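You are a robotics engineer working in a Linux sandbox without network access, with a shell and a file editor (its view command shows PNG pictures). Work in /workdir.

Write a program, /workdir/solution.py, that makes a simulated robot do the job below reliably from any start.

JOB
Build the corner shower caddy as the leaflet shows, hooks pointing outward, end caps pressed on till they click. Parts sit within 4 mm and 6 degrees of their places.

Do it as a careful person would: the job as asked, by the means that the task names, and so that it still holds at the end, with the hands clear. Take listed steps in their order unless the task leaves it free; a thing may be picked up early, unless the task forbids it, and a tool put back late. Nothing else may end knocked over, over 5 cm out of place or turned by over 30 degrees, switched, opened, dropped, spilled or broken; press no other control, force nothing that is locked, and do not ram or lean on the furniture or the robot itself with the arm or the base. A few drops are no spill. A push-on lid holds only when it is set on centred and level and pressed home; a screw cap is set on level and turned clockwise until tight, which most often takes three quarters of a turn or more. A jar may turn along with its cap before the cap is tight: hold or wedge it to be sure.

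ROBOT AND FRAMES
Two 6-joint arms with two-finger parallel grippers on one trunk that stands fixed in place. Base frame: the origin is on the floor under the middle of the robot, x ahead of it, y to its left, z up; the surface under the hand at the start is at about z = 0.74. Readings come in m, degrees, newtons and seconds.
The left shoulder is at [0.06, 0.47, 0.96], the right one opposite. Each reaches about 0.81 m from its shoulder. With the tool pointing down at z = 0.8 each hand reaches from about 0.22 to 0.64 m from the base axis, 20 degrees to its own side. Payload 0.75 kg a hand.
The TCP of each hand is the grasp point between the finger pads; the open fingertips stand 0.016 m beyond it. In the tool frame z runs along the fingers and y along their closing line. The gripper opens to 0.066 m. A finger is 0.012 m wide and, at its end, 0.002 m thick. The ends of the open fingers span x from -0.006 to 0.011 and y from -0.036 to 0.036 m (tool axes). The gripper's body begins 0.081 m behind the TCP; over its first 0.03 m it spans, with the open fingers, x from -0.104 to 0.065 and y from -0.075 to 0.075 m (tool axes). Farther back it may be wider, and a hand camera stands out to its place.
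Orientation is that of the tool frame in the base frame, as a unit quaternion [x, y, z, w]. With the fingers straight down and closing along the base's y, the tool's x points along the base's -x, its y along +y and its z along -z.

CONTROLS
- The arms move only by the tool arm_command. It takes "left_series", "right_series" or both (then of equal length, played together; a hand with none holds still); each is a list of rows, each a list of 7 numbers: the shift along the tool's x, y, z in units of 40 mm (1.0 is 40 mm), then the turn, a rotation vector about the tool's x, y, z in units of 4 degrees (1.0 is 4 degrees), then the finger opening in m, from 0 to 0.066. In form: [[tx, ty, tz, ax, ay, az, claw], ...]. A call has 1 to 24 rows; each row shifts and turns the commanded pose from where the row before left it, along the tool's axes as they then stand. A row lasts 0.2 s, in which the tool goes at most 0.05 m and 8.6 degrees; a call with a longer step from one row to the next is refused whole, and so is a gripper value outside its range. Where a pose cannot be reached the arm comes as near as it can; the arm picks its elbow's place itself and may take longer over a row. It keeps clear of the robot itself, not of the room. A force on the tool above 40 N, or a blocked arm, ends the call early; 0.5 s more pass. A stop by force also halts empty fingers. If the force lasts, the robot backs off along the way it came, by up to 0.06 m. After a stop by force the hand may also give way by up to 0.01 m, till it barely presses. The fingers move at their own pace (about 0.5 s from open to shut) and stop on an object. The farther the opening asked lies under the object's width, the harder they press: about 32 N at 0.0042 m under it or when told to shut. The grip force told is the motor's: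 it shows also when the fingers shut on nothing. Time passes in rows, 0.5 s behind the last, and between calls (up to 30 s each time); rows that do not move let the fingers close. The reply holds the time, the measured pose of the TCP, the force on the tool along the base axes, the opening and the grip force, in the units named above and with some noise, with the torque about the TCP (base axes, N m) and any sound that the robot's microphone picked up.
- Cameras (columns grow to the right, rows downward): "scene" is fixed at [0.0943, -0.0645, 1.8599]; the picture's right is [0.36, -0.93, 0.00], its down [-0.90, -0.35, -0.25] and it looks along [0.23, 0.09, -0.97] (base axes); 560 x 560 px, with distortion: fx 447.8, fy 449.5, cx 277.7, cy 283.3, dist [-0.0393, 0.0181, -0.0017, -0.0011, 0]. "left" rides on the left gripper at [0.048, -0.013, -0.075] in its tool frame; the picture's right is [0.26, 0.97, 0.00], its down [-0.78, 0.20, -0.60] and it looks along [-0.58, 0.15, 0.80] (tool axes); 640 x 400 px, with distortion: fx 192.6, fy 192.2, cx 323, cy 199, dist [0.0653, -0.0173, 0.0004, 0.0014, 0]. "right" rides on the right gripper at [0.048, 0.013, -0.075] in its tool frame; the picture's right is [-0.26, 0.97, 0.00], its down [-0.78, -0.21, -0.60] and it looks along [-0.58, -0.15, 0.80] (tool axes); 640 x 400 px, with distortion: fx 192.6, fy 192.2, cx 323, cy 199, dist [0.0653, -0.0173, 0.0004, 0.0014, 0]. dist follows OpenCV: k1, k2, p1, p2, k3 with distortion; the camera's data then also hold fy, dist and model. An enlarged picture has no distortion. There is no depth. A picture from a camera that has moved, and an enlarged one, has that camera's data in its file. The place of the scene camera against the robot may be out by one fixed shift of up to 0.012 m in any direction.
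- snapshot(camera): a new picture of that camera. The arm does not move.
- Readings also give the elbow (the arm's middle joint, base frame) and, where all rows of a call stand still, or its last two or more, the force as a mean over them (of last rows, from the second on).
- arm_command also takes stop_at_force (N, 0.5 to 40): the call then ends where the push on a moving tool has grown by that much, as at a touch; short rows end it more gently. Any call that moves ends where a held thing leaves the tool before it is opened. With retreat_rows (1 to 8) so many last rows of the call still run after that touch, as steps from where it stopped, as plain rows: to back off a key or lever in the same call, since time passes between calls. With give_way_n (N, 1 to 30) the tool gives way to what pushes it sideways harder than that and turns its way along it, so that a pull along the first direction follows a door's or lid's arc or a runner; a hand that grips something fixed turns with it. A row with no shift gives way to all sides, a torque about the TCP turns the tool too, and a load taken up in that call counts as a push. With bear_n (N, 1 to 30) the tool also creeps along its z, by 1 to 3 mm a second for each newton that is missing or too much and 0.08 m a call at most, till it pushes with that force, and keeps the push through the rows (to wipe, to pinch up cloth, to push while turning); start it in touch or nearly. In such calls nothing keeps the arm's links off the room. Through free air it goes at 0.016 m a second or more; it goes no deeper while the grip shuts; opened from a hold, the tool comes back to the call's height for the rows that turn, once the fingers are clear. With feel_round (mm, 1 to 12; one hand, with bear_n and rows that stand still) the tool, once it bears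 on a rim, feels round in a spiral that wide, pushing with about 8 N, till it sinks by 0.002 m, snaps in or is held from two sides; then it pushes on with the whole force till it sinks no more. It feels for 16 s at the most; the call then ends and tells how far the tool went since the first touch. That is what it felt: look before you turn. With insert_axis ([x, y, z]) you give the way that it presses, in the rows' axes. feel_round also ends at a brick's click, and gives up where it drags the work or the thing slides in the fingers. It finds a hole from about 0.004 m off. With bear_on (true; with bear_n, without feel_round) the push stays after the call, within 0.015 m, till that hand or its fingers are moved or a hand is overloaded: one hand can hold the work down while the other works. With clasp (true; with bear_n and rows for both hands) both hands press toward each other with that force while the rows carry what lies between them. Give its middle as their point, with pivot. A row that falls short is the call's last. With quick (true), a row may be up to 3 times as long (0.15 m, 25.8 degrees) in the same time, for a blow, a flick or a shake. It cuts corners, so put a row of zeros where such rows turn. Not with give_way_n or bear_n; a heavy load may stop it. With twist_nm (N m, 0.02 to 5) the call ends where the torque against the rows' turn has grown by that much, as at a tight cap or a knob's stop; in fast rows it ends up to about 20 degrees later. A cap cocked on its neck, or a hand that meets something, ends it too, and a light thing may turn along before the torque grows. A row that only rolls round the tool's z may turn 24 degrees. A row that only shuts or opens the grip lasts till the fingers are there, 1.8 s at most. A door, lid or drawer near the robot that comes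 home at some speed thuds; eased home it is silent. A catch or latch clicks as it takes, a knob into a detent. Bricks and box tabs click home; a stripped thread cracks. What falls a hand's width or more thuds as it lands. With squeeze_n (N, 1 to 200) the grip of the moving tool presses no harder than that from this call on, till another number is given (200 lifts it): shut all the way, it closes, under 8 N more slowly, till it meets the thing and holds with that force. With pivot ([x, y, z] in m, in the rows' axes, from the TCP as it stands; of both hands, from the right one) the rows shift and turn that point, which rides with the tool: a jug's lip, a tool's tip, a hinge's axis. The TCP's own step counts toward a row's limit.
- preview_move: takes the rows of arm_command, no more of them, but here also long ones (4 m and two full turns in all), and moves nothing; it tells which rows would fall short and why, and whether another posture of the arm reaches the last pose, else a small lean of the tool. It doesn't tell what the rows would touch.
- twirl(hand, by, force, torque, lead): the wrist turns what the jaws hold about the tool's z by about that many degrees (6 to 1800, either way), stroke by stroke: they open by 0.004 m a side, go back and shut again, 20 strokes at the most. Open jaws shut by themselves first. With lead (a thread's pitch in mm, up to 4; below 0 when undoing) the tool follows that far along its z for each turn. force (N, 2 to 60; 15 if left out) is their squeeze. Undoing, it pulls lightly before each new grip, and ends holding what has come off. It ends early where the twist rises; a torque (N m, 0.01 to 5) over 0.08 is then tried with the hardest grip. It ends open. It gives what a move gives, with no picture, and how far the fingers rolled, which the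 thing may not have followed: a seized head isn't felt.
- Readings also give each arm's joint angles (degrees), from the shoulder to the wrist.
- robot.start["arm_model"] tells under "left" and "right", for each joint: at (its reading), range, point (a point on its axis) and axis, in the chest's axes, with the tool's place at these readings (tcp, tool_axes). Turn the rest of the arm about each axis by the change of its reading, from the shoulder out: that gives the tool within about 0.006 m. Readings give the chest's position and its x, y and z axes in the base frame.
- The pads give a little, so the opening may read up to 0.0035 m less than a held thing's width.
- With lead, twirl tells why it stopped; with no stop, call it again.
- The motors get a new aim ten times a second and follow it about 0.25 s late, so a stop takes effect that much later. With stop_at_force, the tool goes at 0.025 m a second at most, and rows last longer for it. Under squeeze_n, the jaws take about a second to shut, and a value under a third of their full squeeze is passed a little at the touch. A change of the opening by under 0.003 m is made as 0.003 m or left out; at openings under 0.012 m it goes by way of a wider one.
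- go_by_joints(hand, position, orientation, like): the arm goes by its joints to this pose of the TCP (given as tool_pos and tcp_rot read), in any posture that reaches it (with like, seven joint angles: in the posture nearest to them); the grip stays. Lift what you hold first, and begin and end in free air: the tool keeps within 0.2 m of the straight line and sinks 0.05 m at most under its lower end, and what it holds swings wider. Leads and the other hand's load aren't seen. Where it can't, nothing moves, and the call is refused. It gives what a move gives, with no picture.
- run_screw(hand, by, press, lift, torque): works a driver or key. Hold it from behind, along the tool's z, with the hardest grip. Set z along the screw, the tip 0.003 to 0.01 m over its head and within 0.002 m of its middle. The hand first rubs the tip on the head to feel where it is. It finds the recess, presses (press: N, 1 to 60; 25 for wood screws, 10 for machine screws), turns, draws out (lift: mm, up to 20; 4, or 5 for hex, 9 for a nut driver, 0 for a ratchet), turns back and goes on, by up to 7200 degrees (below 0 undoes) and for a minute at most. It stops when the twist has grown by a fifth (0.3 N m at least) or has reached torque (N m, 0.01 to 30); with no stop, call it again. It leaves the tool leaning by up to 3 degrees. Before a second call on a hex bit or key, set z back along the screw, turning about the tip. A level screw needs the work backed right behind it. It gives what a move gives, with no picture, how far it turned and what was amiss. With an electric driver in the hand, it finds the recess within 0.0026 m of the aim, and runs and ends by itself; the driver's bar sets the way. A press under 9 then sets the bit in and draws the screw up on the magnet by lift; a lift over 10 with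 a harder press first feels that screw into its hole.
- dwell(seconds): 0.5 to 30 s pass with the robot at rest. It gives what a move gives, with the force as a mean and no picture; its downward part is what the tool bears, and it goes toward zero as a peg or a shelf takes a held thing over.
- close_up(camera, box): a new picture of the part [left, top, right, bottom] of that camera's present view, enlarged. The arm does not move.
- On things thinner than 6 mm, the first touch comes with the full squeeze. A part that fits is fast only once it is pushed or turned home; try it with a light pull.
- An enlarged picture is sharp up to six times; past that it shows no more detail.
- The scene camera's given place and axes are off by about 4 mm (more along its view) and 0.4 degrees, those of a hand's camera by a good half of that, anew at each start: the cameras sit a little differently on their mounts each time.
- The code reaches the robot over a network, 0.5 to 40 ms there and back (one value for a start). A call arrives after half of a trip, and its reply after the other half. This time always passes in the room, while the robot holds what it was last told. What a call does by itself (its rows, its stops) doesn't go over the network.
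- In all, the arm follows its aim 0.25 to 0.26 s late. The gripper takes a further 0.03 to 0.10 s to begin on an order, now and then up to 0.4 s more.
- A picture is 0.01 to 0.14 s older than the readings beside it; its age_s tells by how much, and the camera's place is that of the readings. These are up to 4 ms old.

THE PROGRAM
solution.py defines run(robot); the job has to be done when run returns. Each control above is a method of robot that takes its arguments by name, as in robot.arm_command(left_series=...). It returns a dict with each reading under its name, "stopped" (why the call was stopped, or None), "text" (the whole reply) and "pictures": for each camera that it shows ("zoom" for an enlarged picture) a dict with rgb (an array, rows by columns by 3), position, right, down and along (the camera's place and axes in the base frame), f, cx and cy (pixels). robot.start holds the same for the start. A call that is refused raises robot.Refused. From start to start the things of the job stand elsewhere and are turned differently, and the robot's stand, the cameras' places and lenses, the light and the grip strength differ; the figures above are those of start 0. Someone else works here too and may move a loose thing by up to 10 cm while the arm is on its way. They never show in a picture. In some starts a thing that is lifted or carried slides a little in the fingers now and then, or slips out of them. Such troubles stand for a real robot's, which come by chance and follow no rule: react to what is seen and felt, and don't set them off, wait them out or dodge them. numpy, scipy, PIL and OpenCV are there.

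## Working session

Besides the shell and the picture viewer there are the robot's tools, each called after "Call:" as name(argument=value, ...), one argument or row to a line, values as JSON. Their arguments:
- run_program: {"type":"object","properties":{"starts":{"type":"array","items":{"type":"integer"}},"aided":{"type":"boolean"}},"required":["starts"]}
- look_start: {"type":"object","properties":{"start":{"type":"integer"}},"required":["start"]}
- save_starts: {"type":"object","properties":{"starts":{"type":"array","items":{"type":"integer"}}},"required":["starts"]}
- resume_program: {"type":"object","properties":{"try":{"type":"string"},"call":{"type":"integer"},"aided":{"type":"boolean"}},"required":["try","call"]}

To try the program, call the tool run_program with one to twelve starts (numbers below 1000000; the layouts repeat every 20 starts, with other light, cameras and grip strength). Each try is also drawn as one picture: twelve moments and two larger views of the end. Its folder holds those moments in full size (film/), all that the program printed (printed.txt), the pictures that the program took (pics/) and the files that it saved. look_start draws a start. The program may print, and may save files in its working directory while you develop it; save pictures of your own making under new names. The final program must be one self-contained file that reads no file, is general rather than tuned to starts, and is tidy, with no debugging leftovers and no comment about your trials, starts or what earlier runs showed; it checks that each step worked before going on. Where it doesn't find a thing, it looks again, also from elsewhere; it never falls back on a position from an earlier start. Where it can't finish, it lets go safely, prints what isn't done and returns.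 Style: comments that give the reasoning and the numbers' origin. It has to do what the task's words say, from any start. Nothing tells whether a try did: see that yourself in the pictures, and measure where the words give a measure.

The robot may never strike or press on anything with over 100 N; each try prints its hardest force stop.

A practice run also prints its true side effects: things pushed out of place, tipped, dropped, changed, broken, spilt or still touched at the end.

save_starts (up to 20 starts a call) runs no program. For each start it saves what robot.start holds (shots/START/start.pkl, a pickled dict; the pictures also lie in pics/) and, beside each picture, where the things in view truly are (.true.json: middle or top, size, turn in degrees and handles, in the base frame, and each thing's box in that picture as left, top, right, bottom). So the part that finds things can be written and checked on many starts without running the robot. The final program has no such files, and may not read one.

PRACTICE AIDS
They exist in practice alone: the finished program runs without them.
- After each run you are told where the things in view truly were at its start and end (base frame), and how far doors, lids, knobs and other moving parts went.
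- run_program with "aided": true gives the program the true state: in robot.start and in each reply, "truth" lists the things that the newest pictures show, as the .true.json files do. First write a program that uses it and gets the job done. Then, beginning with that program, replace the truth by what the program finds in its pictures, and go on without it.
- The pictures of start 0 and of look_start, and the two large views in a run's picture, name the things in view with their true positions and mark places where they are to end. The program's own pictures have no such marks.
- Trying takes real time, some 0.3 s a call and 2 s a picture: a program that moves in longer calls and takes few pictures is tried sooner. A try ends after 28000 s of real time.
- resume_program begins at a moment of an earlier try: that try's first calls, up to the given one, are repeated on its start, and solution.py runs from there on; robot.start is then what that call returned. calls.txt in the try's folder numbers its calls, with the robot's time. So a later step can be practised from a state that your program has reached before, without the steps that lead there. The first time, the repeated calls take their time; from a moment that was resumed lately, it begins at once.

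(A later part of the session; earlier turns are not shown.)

Call:
run_program(
  starts=[57,58,59,80,81,82,86,87],
  aided=true,
)

```text
start 57: the program ran to its end; ended at 1216 s after 782 calls; force stops 0; side effects: none; picture: runs/039_start57/film.png
truly, at the start (base frame, m): caddy base middle [0.595, -0.061, 0.753], turned -88.0 degrees; hook shelf middle [0.588, 0.266, 0.75], turned -94.0 degrees; soap shelf middle [0.62, -0.368, 0.75], turned -86.0 degrees; long leg middle [0.345, 0.388, 0.812], turned -80.0 degrees; short leg middle [0.353, 0.339, 0.797], turned -80.0 degrees; long leg middle [0.37, 0.24, 0.812], turned -80.0 degrees; short leg middle [0.362, 0.289, 0.797], turned -80.0 degrees; long leg middle [0.379, 0.191, 0.812], turned -80.0 degrees; short leg middle [0.387, 0.142, 0.797], turned -80.0 degrees; flannel hook middle [0.43, -0.429, 0.777], turned -101.0 degrees; flannel hook middle [0.419, -0.488, 0.777], turned -101.0 degrees; drip pan middle [0.412, 0.067, 0.751], turned 1.0 degrees; soap pan middle [0.406, -0.015, 0.75], turned 2.0 degrees; drain grid middle [0.401, -0.108, 0.752], turned 12.0 degrees; rose soap middle [0.44, -0.177, 0.75], turned -7.0 degrees; brush pot middle [0.39, -0.282, 0.775], turned -75.0 degrees
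truly, at the end (base frame, m): caddy base middle [0.401, -0.039, 0.753], turned -92.0 degrees; hook shelf middle [0.397, -0.039, 0.86], turned -92.0 degrees; soap shelf middle [0.402, -0.039, 0.938], turned -92.0 degrees; long leg middle [0.364, -0.14, 0.812], turned -48.0 degrees; short leg middle [0.364, -0.141, 0.905], turned 165.0 degrees; long leg middle [0.371, 0.064, 0.812], turned -77.0 degrees; short leg middle [0.371, 0.064, 0.905], turned 178.0 degrees; long leg middle [0.471, -0.042, 0.812], turned -150.0 degrees; short leg middle [0.471, -0.041, 0.905], turned -17.0 degrees; flannel hook middle [0.303, 0.023, 0.859], turned -109.0 degrees; flannel hook middle [0.299, -0.095, 0.859], turned -75.0 degrees; drip pan middle [0.373, -0.039, 0.757], turned -92.0 degrees; soap pan middle [0.36, -0.037, 0.942], turned 88.0 degrees; drain grid middle [0.361, -0.037, 0.949], turned 88.0 degrees; rose soap middle [0.36, -0.037, 0.971], turned 88.0 degrees; brush pot middle [0.421, -0.04, 0.967], turned -137.0 degrees

start 58: the program ran to its end; ended at 1318 s after 846 calls; force stops 0; side effects: none; picture: runs/039_start58/film.png
truly, at the start (base frame, m): caddy base middle [0.6, -0.02, 0.753], turned -104.0 degrees; hook shelf middle [0.575, 0.308, 0.75], turned -92.0 degrees; soap shelf middle [0.604, -0.339, 0.75], turned -81.0 degrees; long leg middle [0.385, 0.42, 0.812], turned -91.0 degrees; short leg middle [0.384, 0.37, 0.797], turned -91.0 degrees; long leg middle [0.382, 0.27, 0.812], turned -91.0 degrees; short leg middle [0.383, 0.32, 0.797], turned -91.0 degrees; long leg middle [0.381, 0.22, 0.812], turned -91.0 degrees; short leg middle [0.38, 0.17, 0.797], turned -91.0 degrees; flannel hook middle [0.399, -0.419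, 0.777], turned -72.0 degrees; flannel hook middle [0.418, -0.476, 0.777], turned -72.0 degrees; drip pan middle [0.385, 0.089, 0.751], turned 4.0 degrees; soap pan middle [0.42, -0.014, 0.75], turned -12.0 degrees; drain grid middle [0.384, -0.109, 0.752], turned -2.0 degrees; rose soap middle [0.411, -0.187, 0.75], turned 27.0 degrees; brush pot middle [0.378, -0.279, 0.775], turned -117.0 degrees
truly, at the end (base frame, m): caddy base middle [0.409, -0.011, 0.753], turned -91.0 degrees; hook shelf middle [0.405, -0.01, 0.86], turned -91.0 degrees; soap shelf middle [0.41, -0.01, 0.938], turned -91.0 degrees; long leg middle [0.374, -0.113, 0.812], turned -74.0 degrees; short leg middle [0.375, -0.113, 0.905], turned 144.0 degrees; long leg middle [0.377, 0.093, 0.812], turned -76.0 degrees; short leg middle [0.377, 0.093, 0.905], turned 164.0 degrees; long leg middle [0.479, -0.011, 0.812], turned 150.0 degrees; short leg middle [0.479, -0.011, 0.905], turned -17.0 degrees; flannel hook middle [0.31, 0.05, 0.859], turned -108.0 degrees; flannel hook middle [0.308, -0.068, 0.859], turned -74.0 degrees; drip pan middle [0.381, -0.011, 0.757], turned -91.0 degrees; soap pan middle [0.369, -0.009, 0.942], turned 90.0 degrees; drain grid middle [0.368, -0.009, 0.949], turned -91.0 degrees; rose soap middle [0.369, -0.008, 0.971], turned 89.0 degrees; brush pot middle [0.431, -0.009, 0.967], turned -178.0 degrees

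start 59: the program ran to its end; ended at 1148 s after 729 calls; force stops 0; side effects: none; picture: runs/039_start59/film.png
truly, at the start (base frame, m): caddy base middle [0.596, -0.037, 0.753], turned -105.0 degrees; hook shelf middle [0.579, 0.27, 0.75], turned -99.0 degrees; soap shelf middle [0.635, -0.353, 0.75], turned -88.0 degrees; long leg middle [0.418, 0.42, 0.812], turned -92.0 degrees; short leg middle [0.416, 0.37, 0.797], turned -92.0 degrees; long leg middle [0.412, 0.27, 0.812], turned -92.0 degrees; short leg middle [0.414, 0.32, 0.797], turned -92.0 degrees; long leg middle [0.411, 0.22, 0.812], turned -92.0 degrees; short leg middle [0.409, 0.17, 0.797], turned -92.0 degrees; flannel hook middle [0.419, -0.442, 0.777], turned -110.0 degrees; flannel hook middle [0.398, -0.498, 0.777], turned -110.0 degrees; drip pan middle [0.372, 0.082, 0.751], turned 16.0 degrees; soap pan middle [0.365, -0.009, 0.75], turned 6.0 degrees; drain grid middle [0.413, -0.093, 0.752], turned -2.0 degrees; rose soap middle [0.378, -0.169, 0.75], turned 4.0 degrees; brush pot middle [0.433, -0.262, 0.775], turned -53.0 degrees
truly, at the end (base frame, m): caddy base middle [0.406, -0.004, 0.753], turned -92.0 degrees; hook shelf middle [0.402, -0.005, 0.86], turned -92.0 degrees; soap shelf middle [0.406, -0.004, 0.938], turned -92.0 degrees; long leg middle [0.369, -0.106, 0.812], turned -61.0 degrees; short leg middle [0.37, -0.106, 0.905], turned 132.0 degrees; long leg middle [0.375, 0.099, 0.812], turned -75.0 degrees; short leg middle [0.375, 0.1, 0.905], turned 164.0 degrees; long leg middle [0.476, -0.006, 0.812], turned -49.0 degrees; short leg middle [0.476, -0.006, 0.905], turned -31.0 degrees; flannel hook middle [0.307, 0.057, 0.859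], turned -109.0 degrees; flannel hook middle [0.304, -0.061, 0.859], turned -75.0 degrees; drip pan middle [0.378, -0.006, 0.76], turned -91.0 degrees; soap pan middle [0.365, -0.002, 0.942], turned 88.0 degrees; drain grid middle [0.365, -0.004, 0.949], turned 88.0 degrees; rose soap middle [0.366, -0.003, 0.971], turned 87.0 degrees; brush pot middle [0.428, -0.005, 0.967], turned -101.0 degrees

start 80: the program ran to its end; ended at 1122 s after 734 calls; force stops 0; side effects: none; picture: runs/039_start80/film.png
truly, at the start (base frame, m): caddy base middle [0.503, -0.004, 0.753], turned -91.0 degrees; hook shelf middle [0.46, 0.277, 0.75], turned -91.0 degrees; soap shelf middle [0.468, -0.336, 0.75], turned -93.0 degrees; long leg middle [0.319, 0.445, 0.812], turned -93.0 degrees; short leg middle [0.316, 0.395, 0.797], turned -93.0 degrees; long leg middle [0.311, 0.296, 0.812], turned -93.0 degrees; short leg middle [0.314, 0.345, 0.797], turned -93.0 degrees; long leg middle [0.308, 0.246, 0.812], turned -93.0 degrees; short leg middle [0.305, 0.196, 0.797], turned -93.0 degrees; flannel hook middle [0.289, -0.371, 0.777], turned -95.0 degrees; flannel hook middle [0.283, -0.43, 0.777], turned -95.0 degrees; drip pan middle [0.329, 0.098, 0.751], turned -6.0 degrees; soap pan middle [0.286, -0.013, 0.75], turned 5.0 degrees; drain grid middle [0.338, -0.107, 0.752], turned 17.0 degrees; rose soap middle [0.275, -0.19, 0.75], turned 5.0 degrees; brush pot middle [0.322, -0.279, 0.775], turned -80.0 degrees
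truly, at the end (base frame, m): caddy base middle [0.396, 0.001, 0.753], turned -91.0 degrees; hook shelf middle [0.392, 0.001, 0.86], turned -91.0 degrees; soap shelf middle [0.396, 0.001, 0.938], turned -91.0 degrees; long leg middle [0.361, -0.101, 0.812], turned -74.0 degrees; short leg middle [0.361, -0.101, 0.905], turned 149.0 degrees; long leg middle [0.364, 0.104, 0.812], turned -74.0 degrees; short leg middle [0.364, 0.104, 0.905], turned 166.0 degrees; long leg middle [0.465, 0.0, 0.812], turned 164.0 degrees; short leg middle [0.465, 0.0, 0.905], turned -16.0 degrees; flannel hook middle [0.296, 0.061, 0.859], turned -108.0 degrees; flannel hook middle [0.294, -0.056, 0.859], turned -74.0 degrees; drip pan middle [0.368, 0.0, 0.757], turned -91.0 degrees; soap pan middle [0.354, 0.002, 0.942], turned 89.0 degrees; drain grid middle [0.354, 0.002, 0.949], turned 89.0 degrees; rose soap middle [0.354, 0.004, 0.971], turned 89.0 degrees; brush pot middle [0.416, 0.002, 0.967], turned -137.0 degrees

start 81: the program ran to its end; ended at 1134 s after 719 calls; force stops 0; side effects: none; picture: runs/039_start81/film.png
truly, at the start (base frame, m): caddy base middle [0.604, -0.019, 0.753], turned -102.0 degrees; hook shelf middle [0.618, 0.31, 0.75], turned -91.0 degrees; soap shelf middle [0.628, -0.339, 0.75], turned -99.0 degrees; long leg middle [0.424, 0.401, 0.812], turned -100.0 degrees; short leg middle [0.416, 0.352, 0.797], turned -100.0 degrees; long leg middle [0.399, 0.253, 0.812], turned -100.0 degrees; short leg middle [0.408, 0.302, 0.797], turned -100.0 degrees; long leg middle [0.391, 0.204, 0.812], turned -100.0 degrees; short leg middle [0.383, 0.155, 0.797], turned -100.0 degrees; flannel hook middle [0.423, -0.44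, 0.777], turned -100.0 degrees; flannel hook middle [0.412, -0.499, 0.777], turned -100.0 degrees; drip pan middle [0.402, 0.06, 0.751], turned -8.0 degrees; soap pan middle [0.383, -0.031, 0.75], turned 5.0 degrees; drain grid middle [0.365, -0.112, 0.752], turned 7.0 degrees; rose soap middle [0.427, -0.198, 0.75], turned 9.0 degrees; brush pot middle [0.472, -0.292, 0.775], turned -104.0 degrees
truly, at the end (base frame, m): caddy base middle [0.419, -0.026, 0.753], turned -91.0 degrees; hook shelf middle [0.414, -0.026, 0.86], turned -91.0 degrees; soap shelf middle [0.419, -0.026, 0.938], turned -91.0 degrees; long leg middle [0.383, -0.128, 0.812], turned -76.0 degrees; short leg middle [0.383, -0.129, 0.905], turned 134.0 degrees; long leg middle [0.387, 0.077, 0.812], turned -61.0 degrees; short leg middle [0.387, 0.077, 0.905], turned 179.0 degrees; long leg middle [0.488, -0.028, 0.812], turned 149.0 degrees; short leg middle [0.488, -0.028, 0.905], turned -28.0 degrees; flannel hook middle [0.319, 0.034, 0.859], turned -108.0 degrees; flannel hook middle [0.317, -0.083, 0.859], turned -74.0 degrees; drip pan middle [0.39, -0.026, 0.757], turned -91.0 degrees; soap pan middle [0.378, -0.026, 0.942], turned 89.0 degrees; drain grid middle [0.377, -0.027, 0.949], turned 89.0 degrees; rose soap middle [0.378, -0.024, 0.971], turned 89.0 degrees; brush pot middle [0.44, -0.026, 0.967], turned -27.0 degrees

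start 82: the program ran to its end; ended at 1092 s after 691 calls; force stops 0; side effects: none; picture: runs/039_start82/film.png
truly, at the start (base frame, m): caddy base middle [0.605, -0.026, 0.753], turned -97.0 degrees; hook shelf middle [0.628, 0.281, 0.75], turned -110.0 degrees; soap shelf middle [0.598, -0.36, 0.75], turned -77.0 degrees; long leg middle [0.403, 0.447, 0.812], turned -84.0 degrees; short leg middle [0.409, 0.397, 0.797], turned -84.0 degrees; long leg middle [0.42, 0.298, 0.812], turned -84.0 degrees; short leg middle [0.414, 0.348, 0.797], turned -84.0 degrees; long leg middle [0.425, 0.248, 0.812], turned -84.0 degrees; short leg middle [0.43, 0.199, 0.797], turned -84.0 degrees; flannel hook middle [0.416, -0.403, 0.777], turned -77.0 degrees; flannel hook middle [0.429, -0.462, 0.777], turned -77.0 degrees; drip pan middle [0.381, 0.088, 0.751], turned 20.0 degrees; soap pan middle [0.363, -0.055, 0.75], turned -10.0 degrees; drain grid middle [0.444, -0.166, 0.752], turned 20.0 degrees; rose soap middle [0.355, -0.197, 0.75], turned -7.0 degrees; brush pot middle [0.367, -0.272, 0.775], turned -107.0 degrees
truly, at the end (base frame, m): caddy base middle [0.405, -0.001, 0.753], turned -91.0 degrees; hook shelf middle [0.4, -0.001, 0.86], turned -91.0 degrees; soap shelf middle [0.405, 0.0, 0.938], turned -91.0 degrees; long leg middle [0.369, -0.103, 0.812], turned -60.0 degrees; short leg middle [0.37, -0.102, 0.905], turned -46.0 degrees; long leg middle [0.373, 0.102, 0.812], turned -75.0 degrees; short leg middle [0.373, 0.103, 0.905], turned 164.0 degrees; long leg middle [0.474, -0.002, 0.812], turned -46.0 degrees; short leg middle [0.474, -0.001, 0.905], turned -34.0 degrees; flannel hook middle [0.305, 0.059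, 0.859], turned -108.0 degrees; flannel hook middle [0.303, -0.058, 0.859], turned -74.0 degrees; drip pan middle [0.377, -0.001, 0.757], turned -91.0 degrees; soap pan middle [0.364, 0.001, 0.942], turned -92.0 degrees; drain grid middle [0.364, 0.001, 0.949], turned 88.0 degrees; rose soap middle [0.364, 0.001, 0.971], turned 88.0 degrees; brush pot middle [0.426, 0.0, 0.967], turned -3.0 degrees

start 86: the program ran to its end; ended at 1222 s after 785 calls; force stops 0; side effects: none; picture: runs/039_start86/film.png
truly, at the start (base frame, m): caddy base middle [0.614, -0.029, 0.753], turned -84.0 degrees; hook shelf middle [0.578, 0.289, 0.75], turned -64.0 degrees; soap shelf middle [0.597, -0.367, 0.75], turned -97.0 degrees; long leg middle [0.357, 0.426, 0.812], turned -83.0 degrees; short leg middle [0.363, 0.376, 0.797], turned -83.0 degrees; long leg middle [0.375, 0.277, 0.812], turned -83.0 degrees; short leg middle [0.369, 0.327, 0.797], turned -83.0 degrees; long leg middle [0.381, 0.227, 0.812], turned -83.0 degrees; short leg middle [0.387, 0.178, 0.797], turned -83.0 degrees; flannel hook middle [0.416, -0.428, 0.777], turned -101.0 degrees; flannel hook middle [0.404, -0.486, 0.777], turned -101.0 degrees; drip pan middle [0.39, 0.073, 0.751], turned -12.0 degrees; soap pan middle [0.422, -0.012, 0.75], turned 2.0 degrees; drain grid middle [0.409, -0.097, 0.752], turned -16.0 degrees; rose soap middle [0.434, -0.168, 0.75], turned 3.0 degrees; brush pot middle [0.439, -0.273, 0.775], turned -65.0 degrees
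truly, at the end (base frame, m): caddy base middle [0.412, 0.002, 0.753], turned -91.0 degrees; hook shelf middle [0.408, 0.001, 0.86], turned -91.0 degrees; soap shelf middle [0.412, 0.002, 0.938], turned -91.0 degrees; long leg middle [0.376, -0.1, 0.812], turned -61.0 degrees; short leg middle [0.376, -0.1, 0.905], turned -50.0 degrees; long leg middle [0.381, 0.105, 0.812], turned -75.0 degrees; short leg middle [0.381, 0.105, 0.905], turned 179.0 degrees; long leg middle [0.481, 0.0, 0.812], turned -46.0 degrees; short leg middle [0.481, 0.0, 0.905], turned -19.0 degrees; flannel hook middle [0.313, 0.063, 0.859], turned -108.0 degrees; flannel hook middle [0.31, -0.055, 0.859], turned -74.0 degrees; drip pan middle [0.384, 0.002, 0.757], turned -92.0 degrees; soap pan middle [0.37, 0.004, 0.942], turned 89.0 degrees; drain grid middle [0.368, 0.005, 0.949], turned 88.0 degrees; rose soap middle [0.368, 0.004, 0.971], turned 88.0 degrees; brush pot middle [0.433, 0.003, 0.967], turned -101.0 degrees

start 87: the program ran to its end; ended at 1021 s after 652 calls; force stops 0; side effects: none; picture: runs/039_start87/film.png
truly, at the start (base frame, m): caddy base middle [0.607, -0.017, 0.753], turned -95.0 degrees; hook shelf middle [0.588, 0.323, 0.75], turned -102.0 degrees; soap shelf middle [0.582, -0.325, 0.75], turned -96.0 degrees; long leg middle [0.39, 0.388, 0.812], turned -82.0 degrees; short leg middle [0.397, 0.338, 0.797], turned -82.0 degrees; long leg middle [0.41, 0.239, 0.812], turned -82.0 degrees; short leg middle [0.403, 0.289, 0.797], turned -82.0 degrees; long leg middle [0.417, 0.19, 0.812], turned -82.0 degrees; short leg middle [0.423, 0.14, 0.797], turned -82.0 degrees; flannel hook middle [0.41, -0.42, 0.777], turned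 -75.0 degrees; flannel hook middle [0.425, -0.478, 0.777], turned -75.0 degrees; drip pan middle [0.363, 0.063, 0.751], turned 1.0 degrees; soap pan middle [0.384, -0.014, 0.75], turned -1.0 degrees; drain grid middle [0.417, -0.104, 0.752], turned 12.0 degrees; rose soap middle [0.366, -0.18, 0.75], turned -25.0 degrees; brush pot middle [0.427, -0.292, 0.775], turned -85.0 degrees
truly, at the end (base frame, m): caddy base middle [0.395, -0.03, 0.753], turned -91.0 degrees; hook shelf middle [0.391, -0.03, 0.86], turned -91.0 degrees; soap shelf middle [0.395, -0.03, 0.938], turned -91.0 degrees; long leg middle [0.359, -0.132, 0.812], turned -63.0 degrees; short leg middle [0.359, -0.132, 0.905], turned 132.0 degrees; long leg middle [0.363, 0.073, 0.812], turned -75.0 degrees; short leg middle [0.364, 0.074, 0.905], turned -179.0 degrees; long leg middle [0.464, -0.032, 0.812], turned -150.0 degrees; short leg middle [0.465, -0.031, 0.905], turned -32.0 degrees; flannel hook middle [0.295, 0.031, 0.859], turned -108.0 degrees; flannel hook middle [0.293, -0.087, 0.859], turned -74.0 degrees; drip pan middle [0.367, -0.03, 0.757], turned -91.0 degrees; soap pan middle [0.355, -0.029, 0.942], turned 89.0 degrees; drain grid middle [0.355, -0.029, 0.949], turned 88.0 degrees; rose soap middle [0.356, -0.029, 0.971], turned -92.0 degrees; brush pot middle [0.416, -0.03, 0.967], turned -129.0 degrees
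```

```bash
cd /workdir && sh dev/res.sh 039 "shove |PRINT The" | cut -c1-110; grep -h "CONFIRM drain" runs/039*/log.txt | awk '{print $6}' | sort | tr '\n' ' '; echo; n=$(grep -m1 "CHECK drip" runs/039_start59/log.txt | awk '{print $1}'); awk -v n=$n '$1>n-25 && $1<=n' runs/039_start59/log.txt | grep -v -E " match |travel" | sed -E 's/^ *([0-9]+) +[0-9]+ +/\1 /; s/  +/ /g' | cut -c1-150; grep "review drip" runs/039_start59/log.txt; python3 - <<'EOF'
import re,glob,numpy as np
np.set_printoptions(precision=1,suppress=True,linewidth=200)
C={}
for f in glob.glob('/workdir/runs/03[25789]*/log.txt'):
    for k,v in re.findall(r'CHECK ([a-z ]+) \[([^]]*)\]',open(f).read()): C.setdefault(k,[]).append(np.array(v.split(),float))
for k,v in C.items():
    v=np.array(v);print(k,len(v),*[np.sort(v[:,i])[-5:] for i in range(3)])
EOF
```

```text
== runs/039_start57
710 MISHAP the drain grid does not sit right
== runs/039_start58
699 MISHAP the drain grid does not go in
751 MISHAP the drain grid does not go in
786 MISHAP the drain grid does not sit right
== runs/039_start59
450 MISHAP the soap shelf is not where it was
461 NUDGE soap shelf [ 0.69 -0.4 ] -88.8 [ 0.67 -0.38] right 3.21 15.0
473 NUDGED soap shelf h-88.46
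== runs/039_start80
76 MISHAP the drip pan is not where it was
== runs/039_start81
== runs/039_start82
483 MISHAP the end cap is not where it was
493 FALLEN end cap 0.96 [ 0.4  -0.4   0.75] 0 h16.83
== runs/039_start86
719 MISHAP the drain grid does not sit right
== runs/039_start87
0.22 0.25 0.25 0.59 0.7 0.72 0.74 0.77 0.77 0.77 0.85 
130 at grasp [-1.55 -0.43 -0.78]
131 width 54.7 56 [-0.31 -1.07 -1.03] 33.0
136 look hover drip pan [0.86 0.8 ] rest [0.87 0.84]
136 truth drip pan [-5.21 2.99 -0.16] yaw 0.48 tilt 0.94 1
136 hover [ 6.85 18.78 1.04 0.25] grip [-0.79 -0.04 -1.57 0.01 -0.76 0.35] width 54.7
143 look hover drip pan [0.79 0.73] rest [0.85 0.88]
143 truth drip pan [-5.87 2.54 0.11] yaw -0.09 tilt 0.36 1
143 hover [0.91 0.96 0.34 0.17] grip [-0.92 -0.08 -1.8 -0.5 -1.26 0.46] width 54.7
145 lower 6 [ 0.59 -1.05 6.28] [0.8, -0.7, 4.0]
146 lower 3 [ 0.3 -1.43 5.8 ] [-0.5, 2.1, 8.7]
147 lower -2 [ 0.21 -1.52 2.82] [-1.1, 1.6, 9.0]
152 look check drip pan [0.76 0.63] rest [0.87 0.83]
152 truth drip pan [-4.98 3.82 -3.09] yaw 0.27 tilt 2.14 4
152 CHECK drip pan [1.64 0.16 2.05 0.68]
152 FIT long leg
152 choose long leg 3.59 ('left', (array([ 0., 0., 76.]), 20, 20))
459  709    review drip pan [0.48] [33.2]
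727 1216    review drip pan [0.] [0.]
base 45 [119.4 121.1 121.8 124.4 128.8] [0.1 0.1 0.1 0.2 0.2] [0.1 0.1 0.1 0.1 0.1]
drip pan 40 [1.5 1.5 1.6 1.6 1.6] [0.6 0.6 0.6 0.9 0.9] [1.7 1.9 2.  2.1 2.2]
long leg 118 [0.8 0.8 1.2 1.2 8.3] [0.5 0.8 2.7 3.  8.8] [0.2 0.2 0.7 1.9 2.5]
hook shelf 112 [1.  1.  2.  3.1 3.1] [0.5 0.6 0.6 0.6 0.8] [0.1 0.1 0.8 0.9 1. ]
hook 72 [0.7 0.8 0.9 0.9 2. ] [0.5 0.5 0.6 0.6 1.7] [3.7 3.7 3.7 3.8 3.8]
short leg 109 [1.2 1.3 1.3 1.4 1.4] [0.5 0.6 0.6 0.6 0.6] [0.3 0.3 0.3 0.4 0.4]
soap shelf 36 [0.7 0.7 0.8 0.9 1.1] [1.  1.1 1.1 1.1 1.2] [0.2 0.2 0.2 0.2 0.2]
end cap 108 [0.9 0.9 0.9 0.9 0.9] [0.6 0.7 0.7 0.7 0.8] [0.6 0.6 0.7 1.1 1.8]
soap pan 36 [1.3 1.4 1.5 1.5 1.5] [ 0.6  0.6  0.6  0.7 11.7] [0.4 0.4 0.5 0.5 1.9]
brush pot 34 [1.3 1.4 1.4 1.4 1.4] [0.8 0.8 0.8 0.8 0.8] [0.3 0.3 0.3 0.3 0.3]
drain grid 39 [3.5 3.9 4.3 4.3 5.4] [ 4.5  9.  17.1 23.9 27.5] [ 0.8  1.   9.  14.6 15.3]
soap 31 [1.5 1.8 1.8 1.9 2.3] [0.9 0.9 0.9 0.9 1. ] [0.5 0.6 0.6 0.6 0.6]
```

```bash
cd /workdir && for s in 57:710 86:719 58:672; do n=${s#*:}; echo == $s; awk -v n=$n '$1>n-32 && $1<=n' runs/039_start${s%:*}/log.txt | grep -v -E "travel|look|choose|truth|match ..[bs]" | sed -E 's/^ *([0-9]+) +[0-9]+ +/\1 /; s/  +/ /g; s/ \[[-0-9., ]*,.*//; s/drain grid//' | cut -c1-120 | tail -15; done; ls runs/039_start57/v | awk '$0>"0690" && $0<"0711"' | grep jpg | tr '\n' ' '; ls runs/039_start86/v | awk '$0>"0695" && $0<"0720"' | grep jpg | tr '\n' ' '
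```

```text
== 57:710
680 FIT 
683 match [''] [0.86 0.73 0.68 0.67 0.59]
687 at grasp [-0.93 -0.09 -0.86]
688 width 45.0 46 [ 0. 0.11 -1.18] 32.5
694 match [''] [0.82 0.74 0.74 0.71 0.69]
694 hover [ 8.07 14.33 1.7 0.6 ] grip [-1.87 0.04 -1.73 -0.05 0.22 -0.72] width 45.0
701 match [''] [0.85 0.77 0.75 0.74 0.58]
701 hover [0.75 1.32 0.18 0.02] grip [-1.95 0.07 -1.57 0.04 0.17 -0.65] width 45.0
702 lower 16 [ 0.45 0.6 16.04]
703 lower 13 [ 0.59 1.07 13. ]
704 lower 7.5 [0.63 0.5 8.11]
705 lower 3.39 [0.18 1.5 4.01]
710 match [''] [0.9 0.83 0.82 0.78 0.76]
710 CHECK  [2.88 0.4 0.12 0.07]
710 MISHAP the  does not sit right
== 86:719
691 match [''] [0.93 0.78 0.82 0.68 0.76]
694 at grasp [ 0.21 -1.28 2.74]
695 width 44.7 46 [ 0.21 -1.18 2.64] 32.6
701 match [''] [0.85 0.76 0.76 0.7 0.71]
701 hover [ 8.52 17.77 1.56 0.05] grip [ 0.28 0.17 1.81 0.04 0.25 -0.44] width 44.7
709 match [''] [0.89 0.79 0.79 0.72 0.75]
709 hover [0.3 1.19 0.17 0.05] grip [ 0.27 0.24 1.89 0.12 0.22 -0.38] width 44.7
710 lower 16 [ 0.14 -0.87 16.04]
711 lower 13 [-0.25 0.64 13.12]
712 lower 7.5 [0.12 0.95 8.21]
713 lower 2.0 [-1.27 1.61 2.59]
714 lower 1.5 [-1.58 1.96 2.22]
719 match [''] [0.91 0.81 0.82 0.76 0.8 ]
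719 CHECK  [3.11 0.44 0.09 0.05]
719 MISHAP the  does not sit right
== 58:672
645 match [''] [0.89 0.77 0.74 0.69 0.65]
648 at grasp [-1.89 1.34 -0.76]
649 width 45.1 46 [-0.91 1.12 -0.86] 25.0
656 match [''] [0.79 0.77 0.7 0.72 0.57]
656 hover [ 2. 18.95 0.82 1.26] grip [-3.62 0.23 2.34 -0.49 -0.59 -1.1 ] width 45.1
660 match [''] [0.8 0.79 0.72 0.74 0.56]
660 hover [1.49 1.08 0.32 0.2 ] grip [-4. 0.34 3. -0.51 -0.73 -1.08] width 45.1
662 lower 16 [ 1.22 -1.27 16.42]
663 lower 13 [ 1.13 -0.55 14.23]
664 lower 7.5 [ 2.01 1.89 14.47]
667 match [''] [0.81 0.8 0.72 0.75 0.57]
667 hover [0.44 0.18 0.98 0.07] grip [-4.21 0.3 3.22 -0.69 0.16 -0.93] width 44.9
668 lower 16 [ 0.32 0.54 14.07]
669 lower 13 [ 0.78 1.28 14.04]
670 lower 7.5 [ 2.62 2.77 14.56]
0694a_hover_drain_grid.jpg 0694b_hover_drain_grid.jpg 0701a_hover_drain_grid.jpg 0701b_hover_drain_grid.jpg 0710a_check_drain_grid.jpg 0710b_check_drain_grid.jpg 0701a_hover_drain_grid.jpg 0701b_hover_drain_grid.jpg 0709a_hover_drain_grid.jpg 0709b_hover_drain_grid.jpg 0719a_check_drain_grid.jpg 0719b_check_drain_grid.jpg 
```

```bash
cd /workdir && ls && ls runs | tail -20 && wc -l dev/s*.py && ls runs/039_start58/v | tail -40
```

```text
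backup
build.py
data
dev
lg.sh
mont.py
pics
replay.py
runs
shots
solution.py
start0
tab.py
037_start48
037_start49
037_start50
037_start51
038_start104
038_start50
038_start51
038_start52
038_start53
038_start54
038_start55
038_start56
039_start57
039_start58
039_start59
039_start80
039_start81
039_start82
039_start86
039_start87
   193 dev/s1_geom.py
   152 dev/s2_parts.py
   354 dev/s3_vision.py
   199 dev/s4_arm.py
   633 dev/s5_world.py
   794 dev/s6_task.py
    24 dev/seq.py
    11 dev/slips.py
    17 dev/stats.py
     5 dev/sub.py
  2382 total
0772a_hover_drain_grid.jpg
0772b_hover_drain_grid.jpg
0775_look.pkl
0775a_hover_drain_grid.jpg
0775b_hover_drain_grid.jpg
0786_look.pkl
0786_mishap.pkl
0786a_check_drain_grid.jpg
0786b_check_drain_grid.jpg
0792_look.pkl
0792_step.pkl
0792a_check_base.jpg
0792b_check_base.jpg
0794_look.pkl
0794a_pick_drain_grid.jpg
0803_look.pkl
0803a_hover_drain_grid.jpg
0803b_hover_drain_grid.jpg
0807_look.pkl
0807a_hover_drain_grid.jpg
0807b_hover_drain_grid.jpg
0817_look.pkl
0817_step.pkl
0817a_check_drain_grid.jpg
0817b_check_drain_grid.jpg
0820_look.pkl
0820a_pick_soap.jpg
0829_look.pkl
0829a_hover_soap.jpg
0829b_hover_soap.jpg
0833_look.pkl
0833a_hover_soap.jpg
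0833b_hover_soap.jpg
0840_look.pkl
0840_step.pkl
0840a_check_soap.jpg
0840b_check_soap.jpg
0844_look.pkl
0844a_check_base.jpg
0844b_check_base.jpg
```

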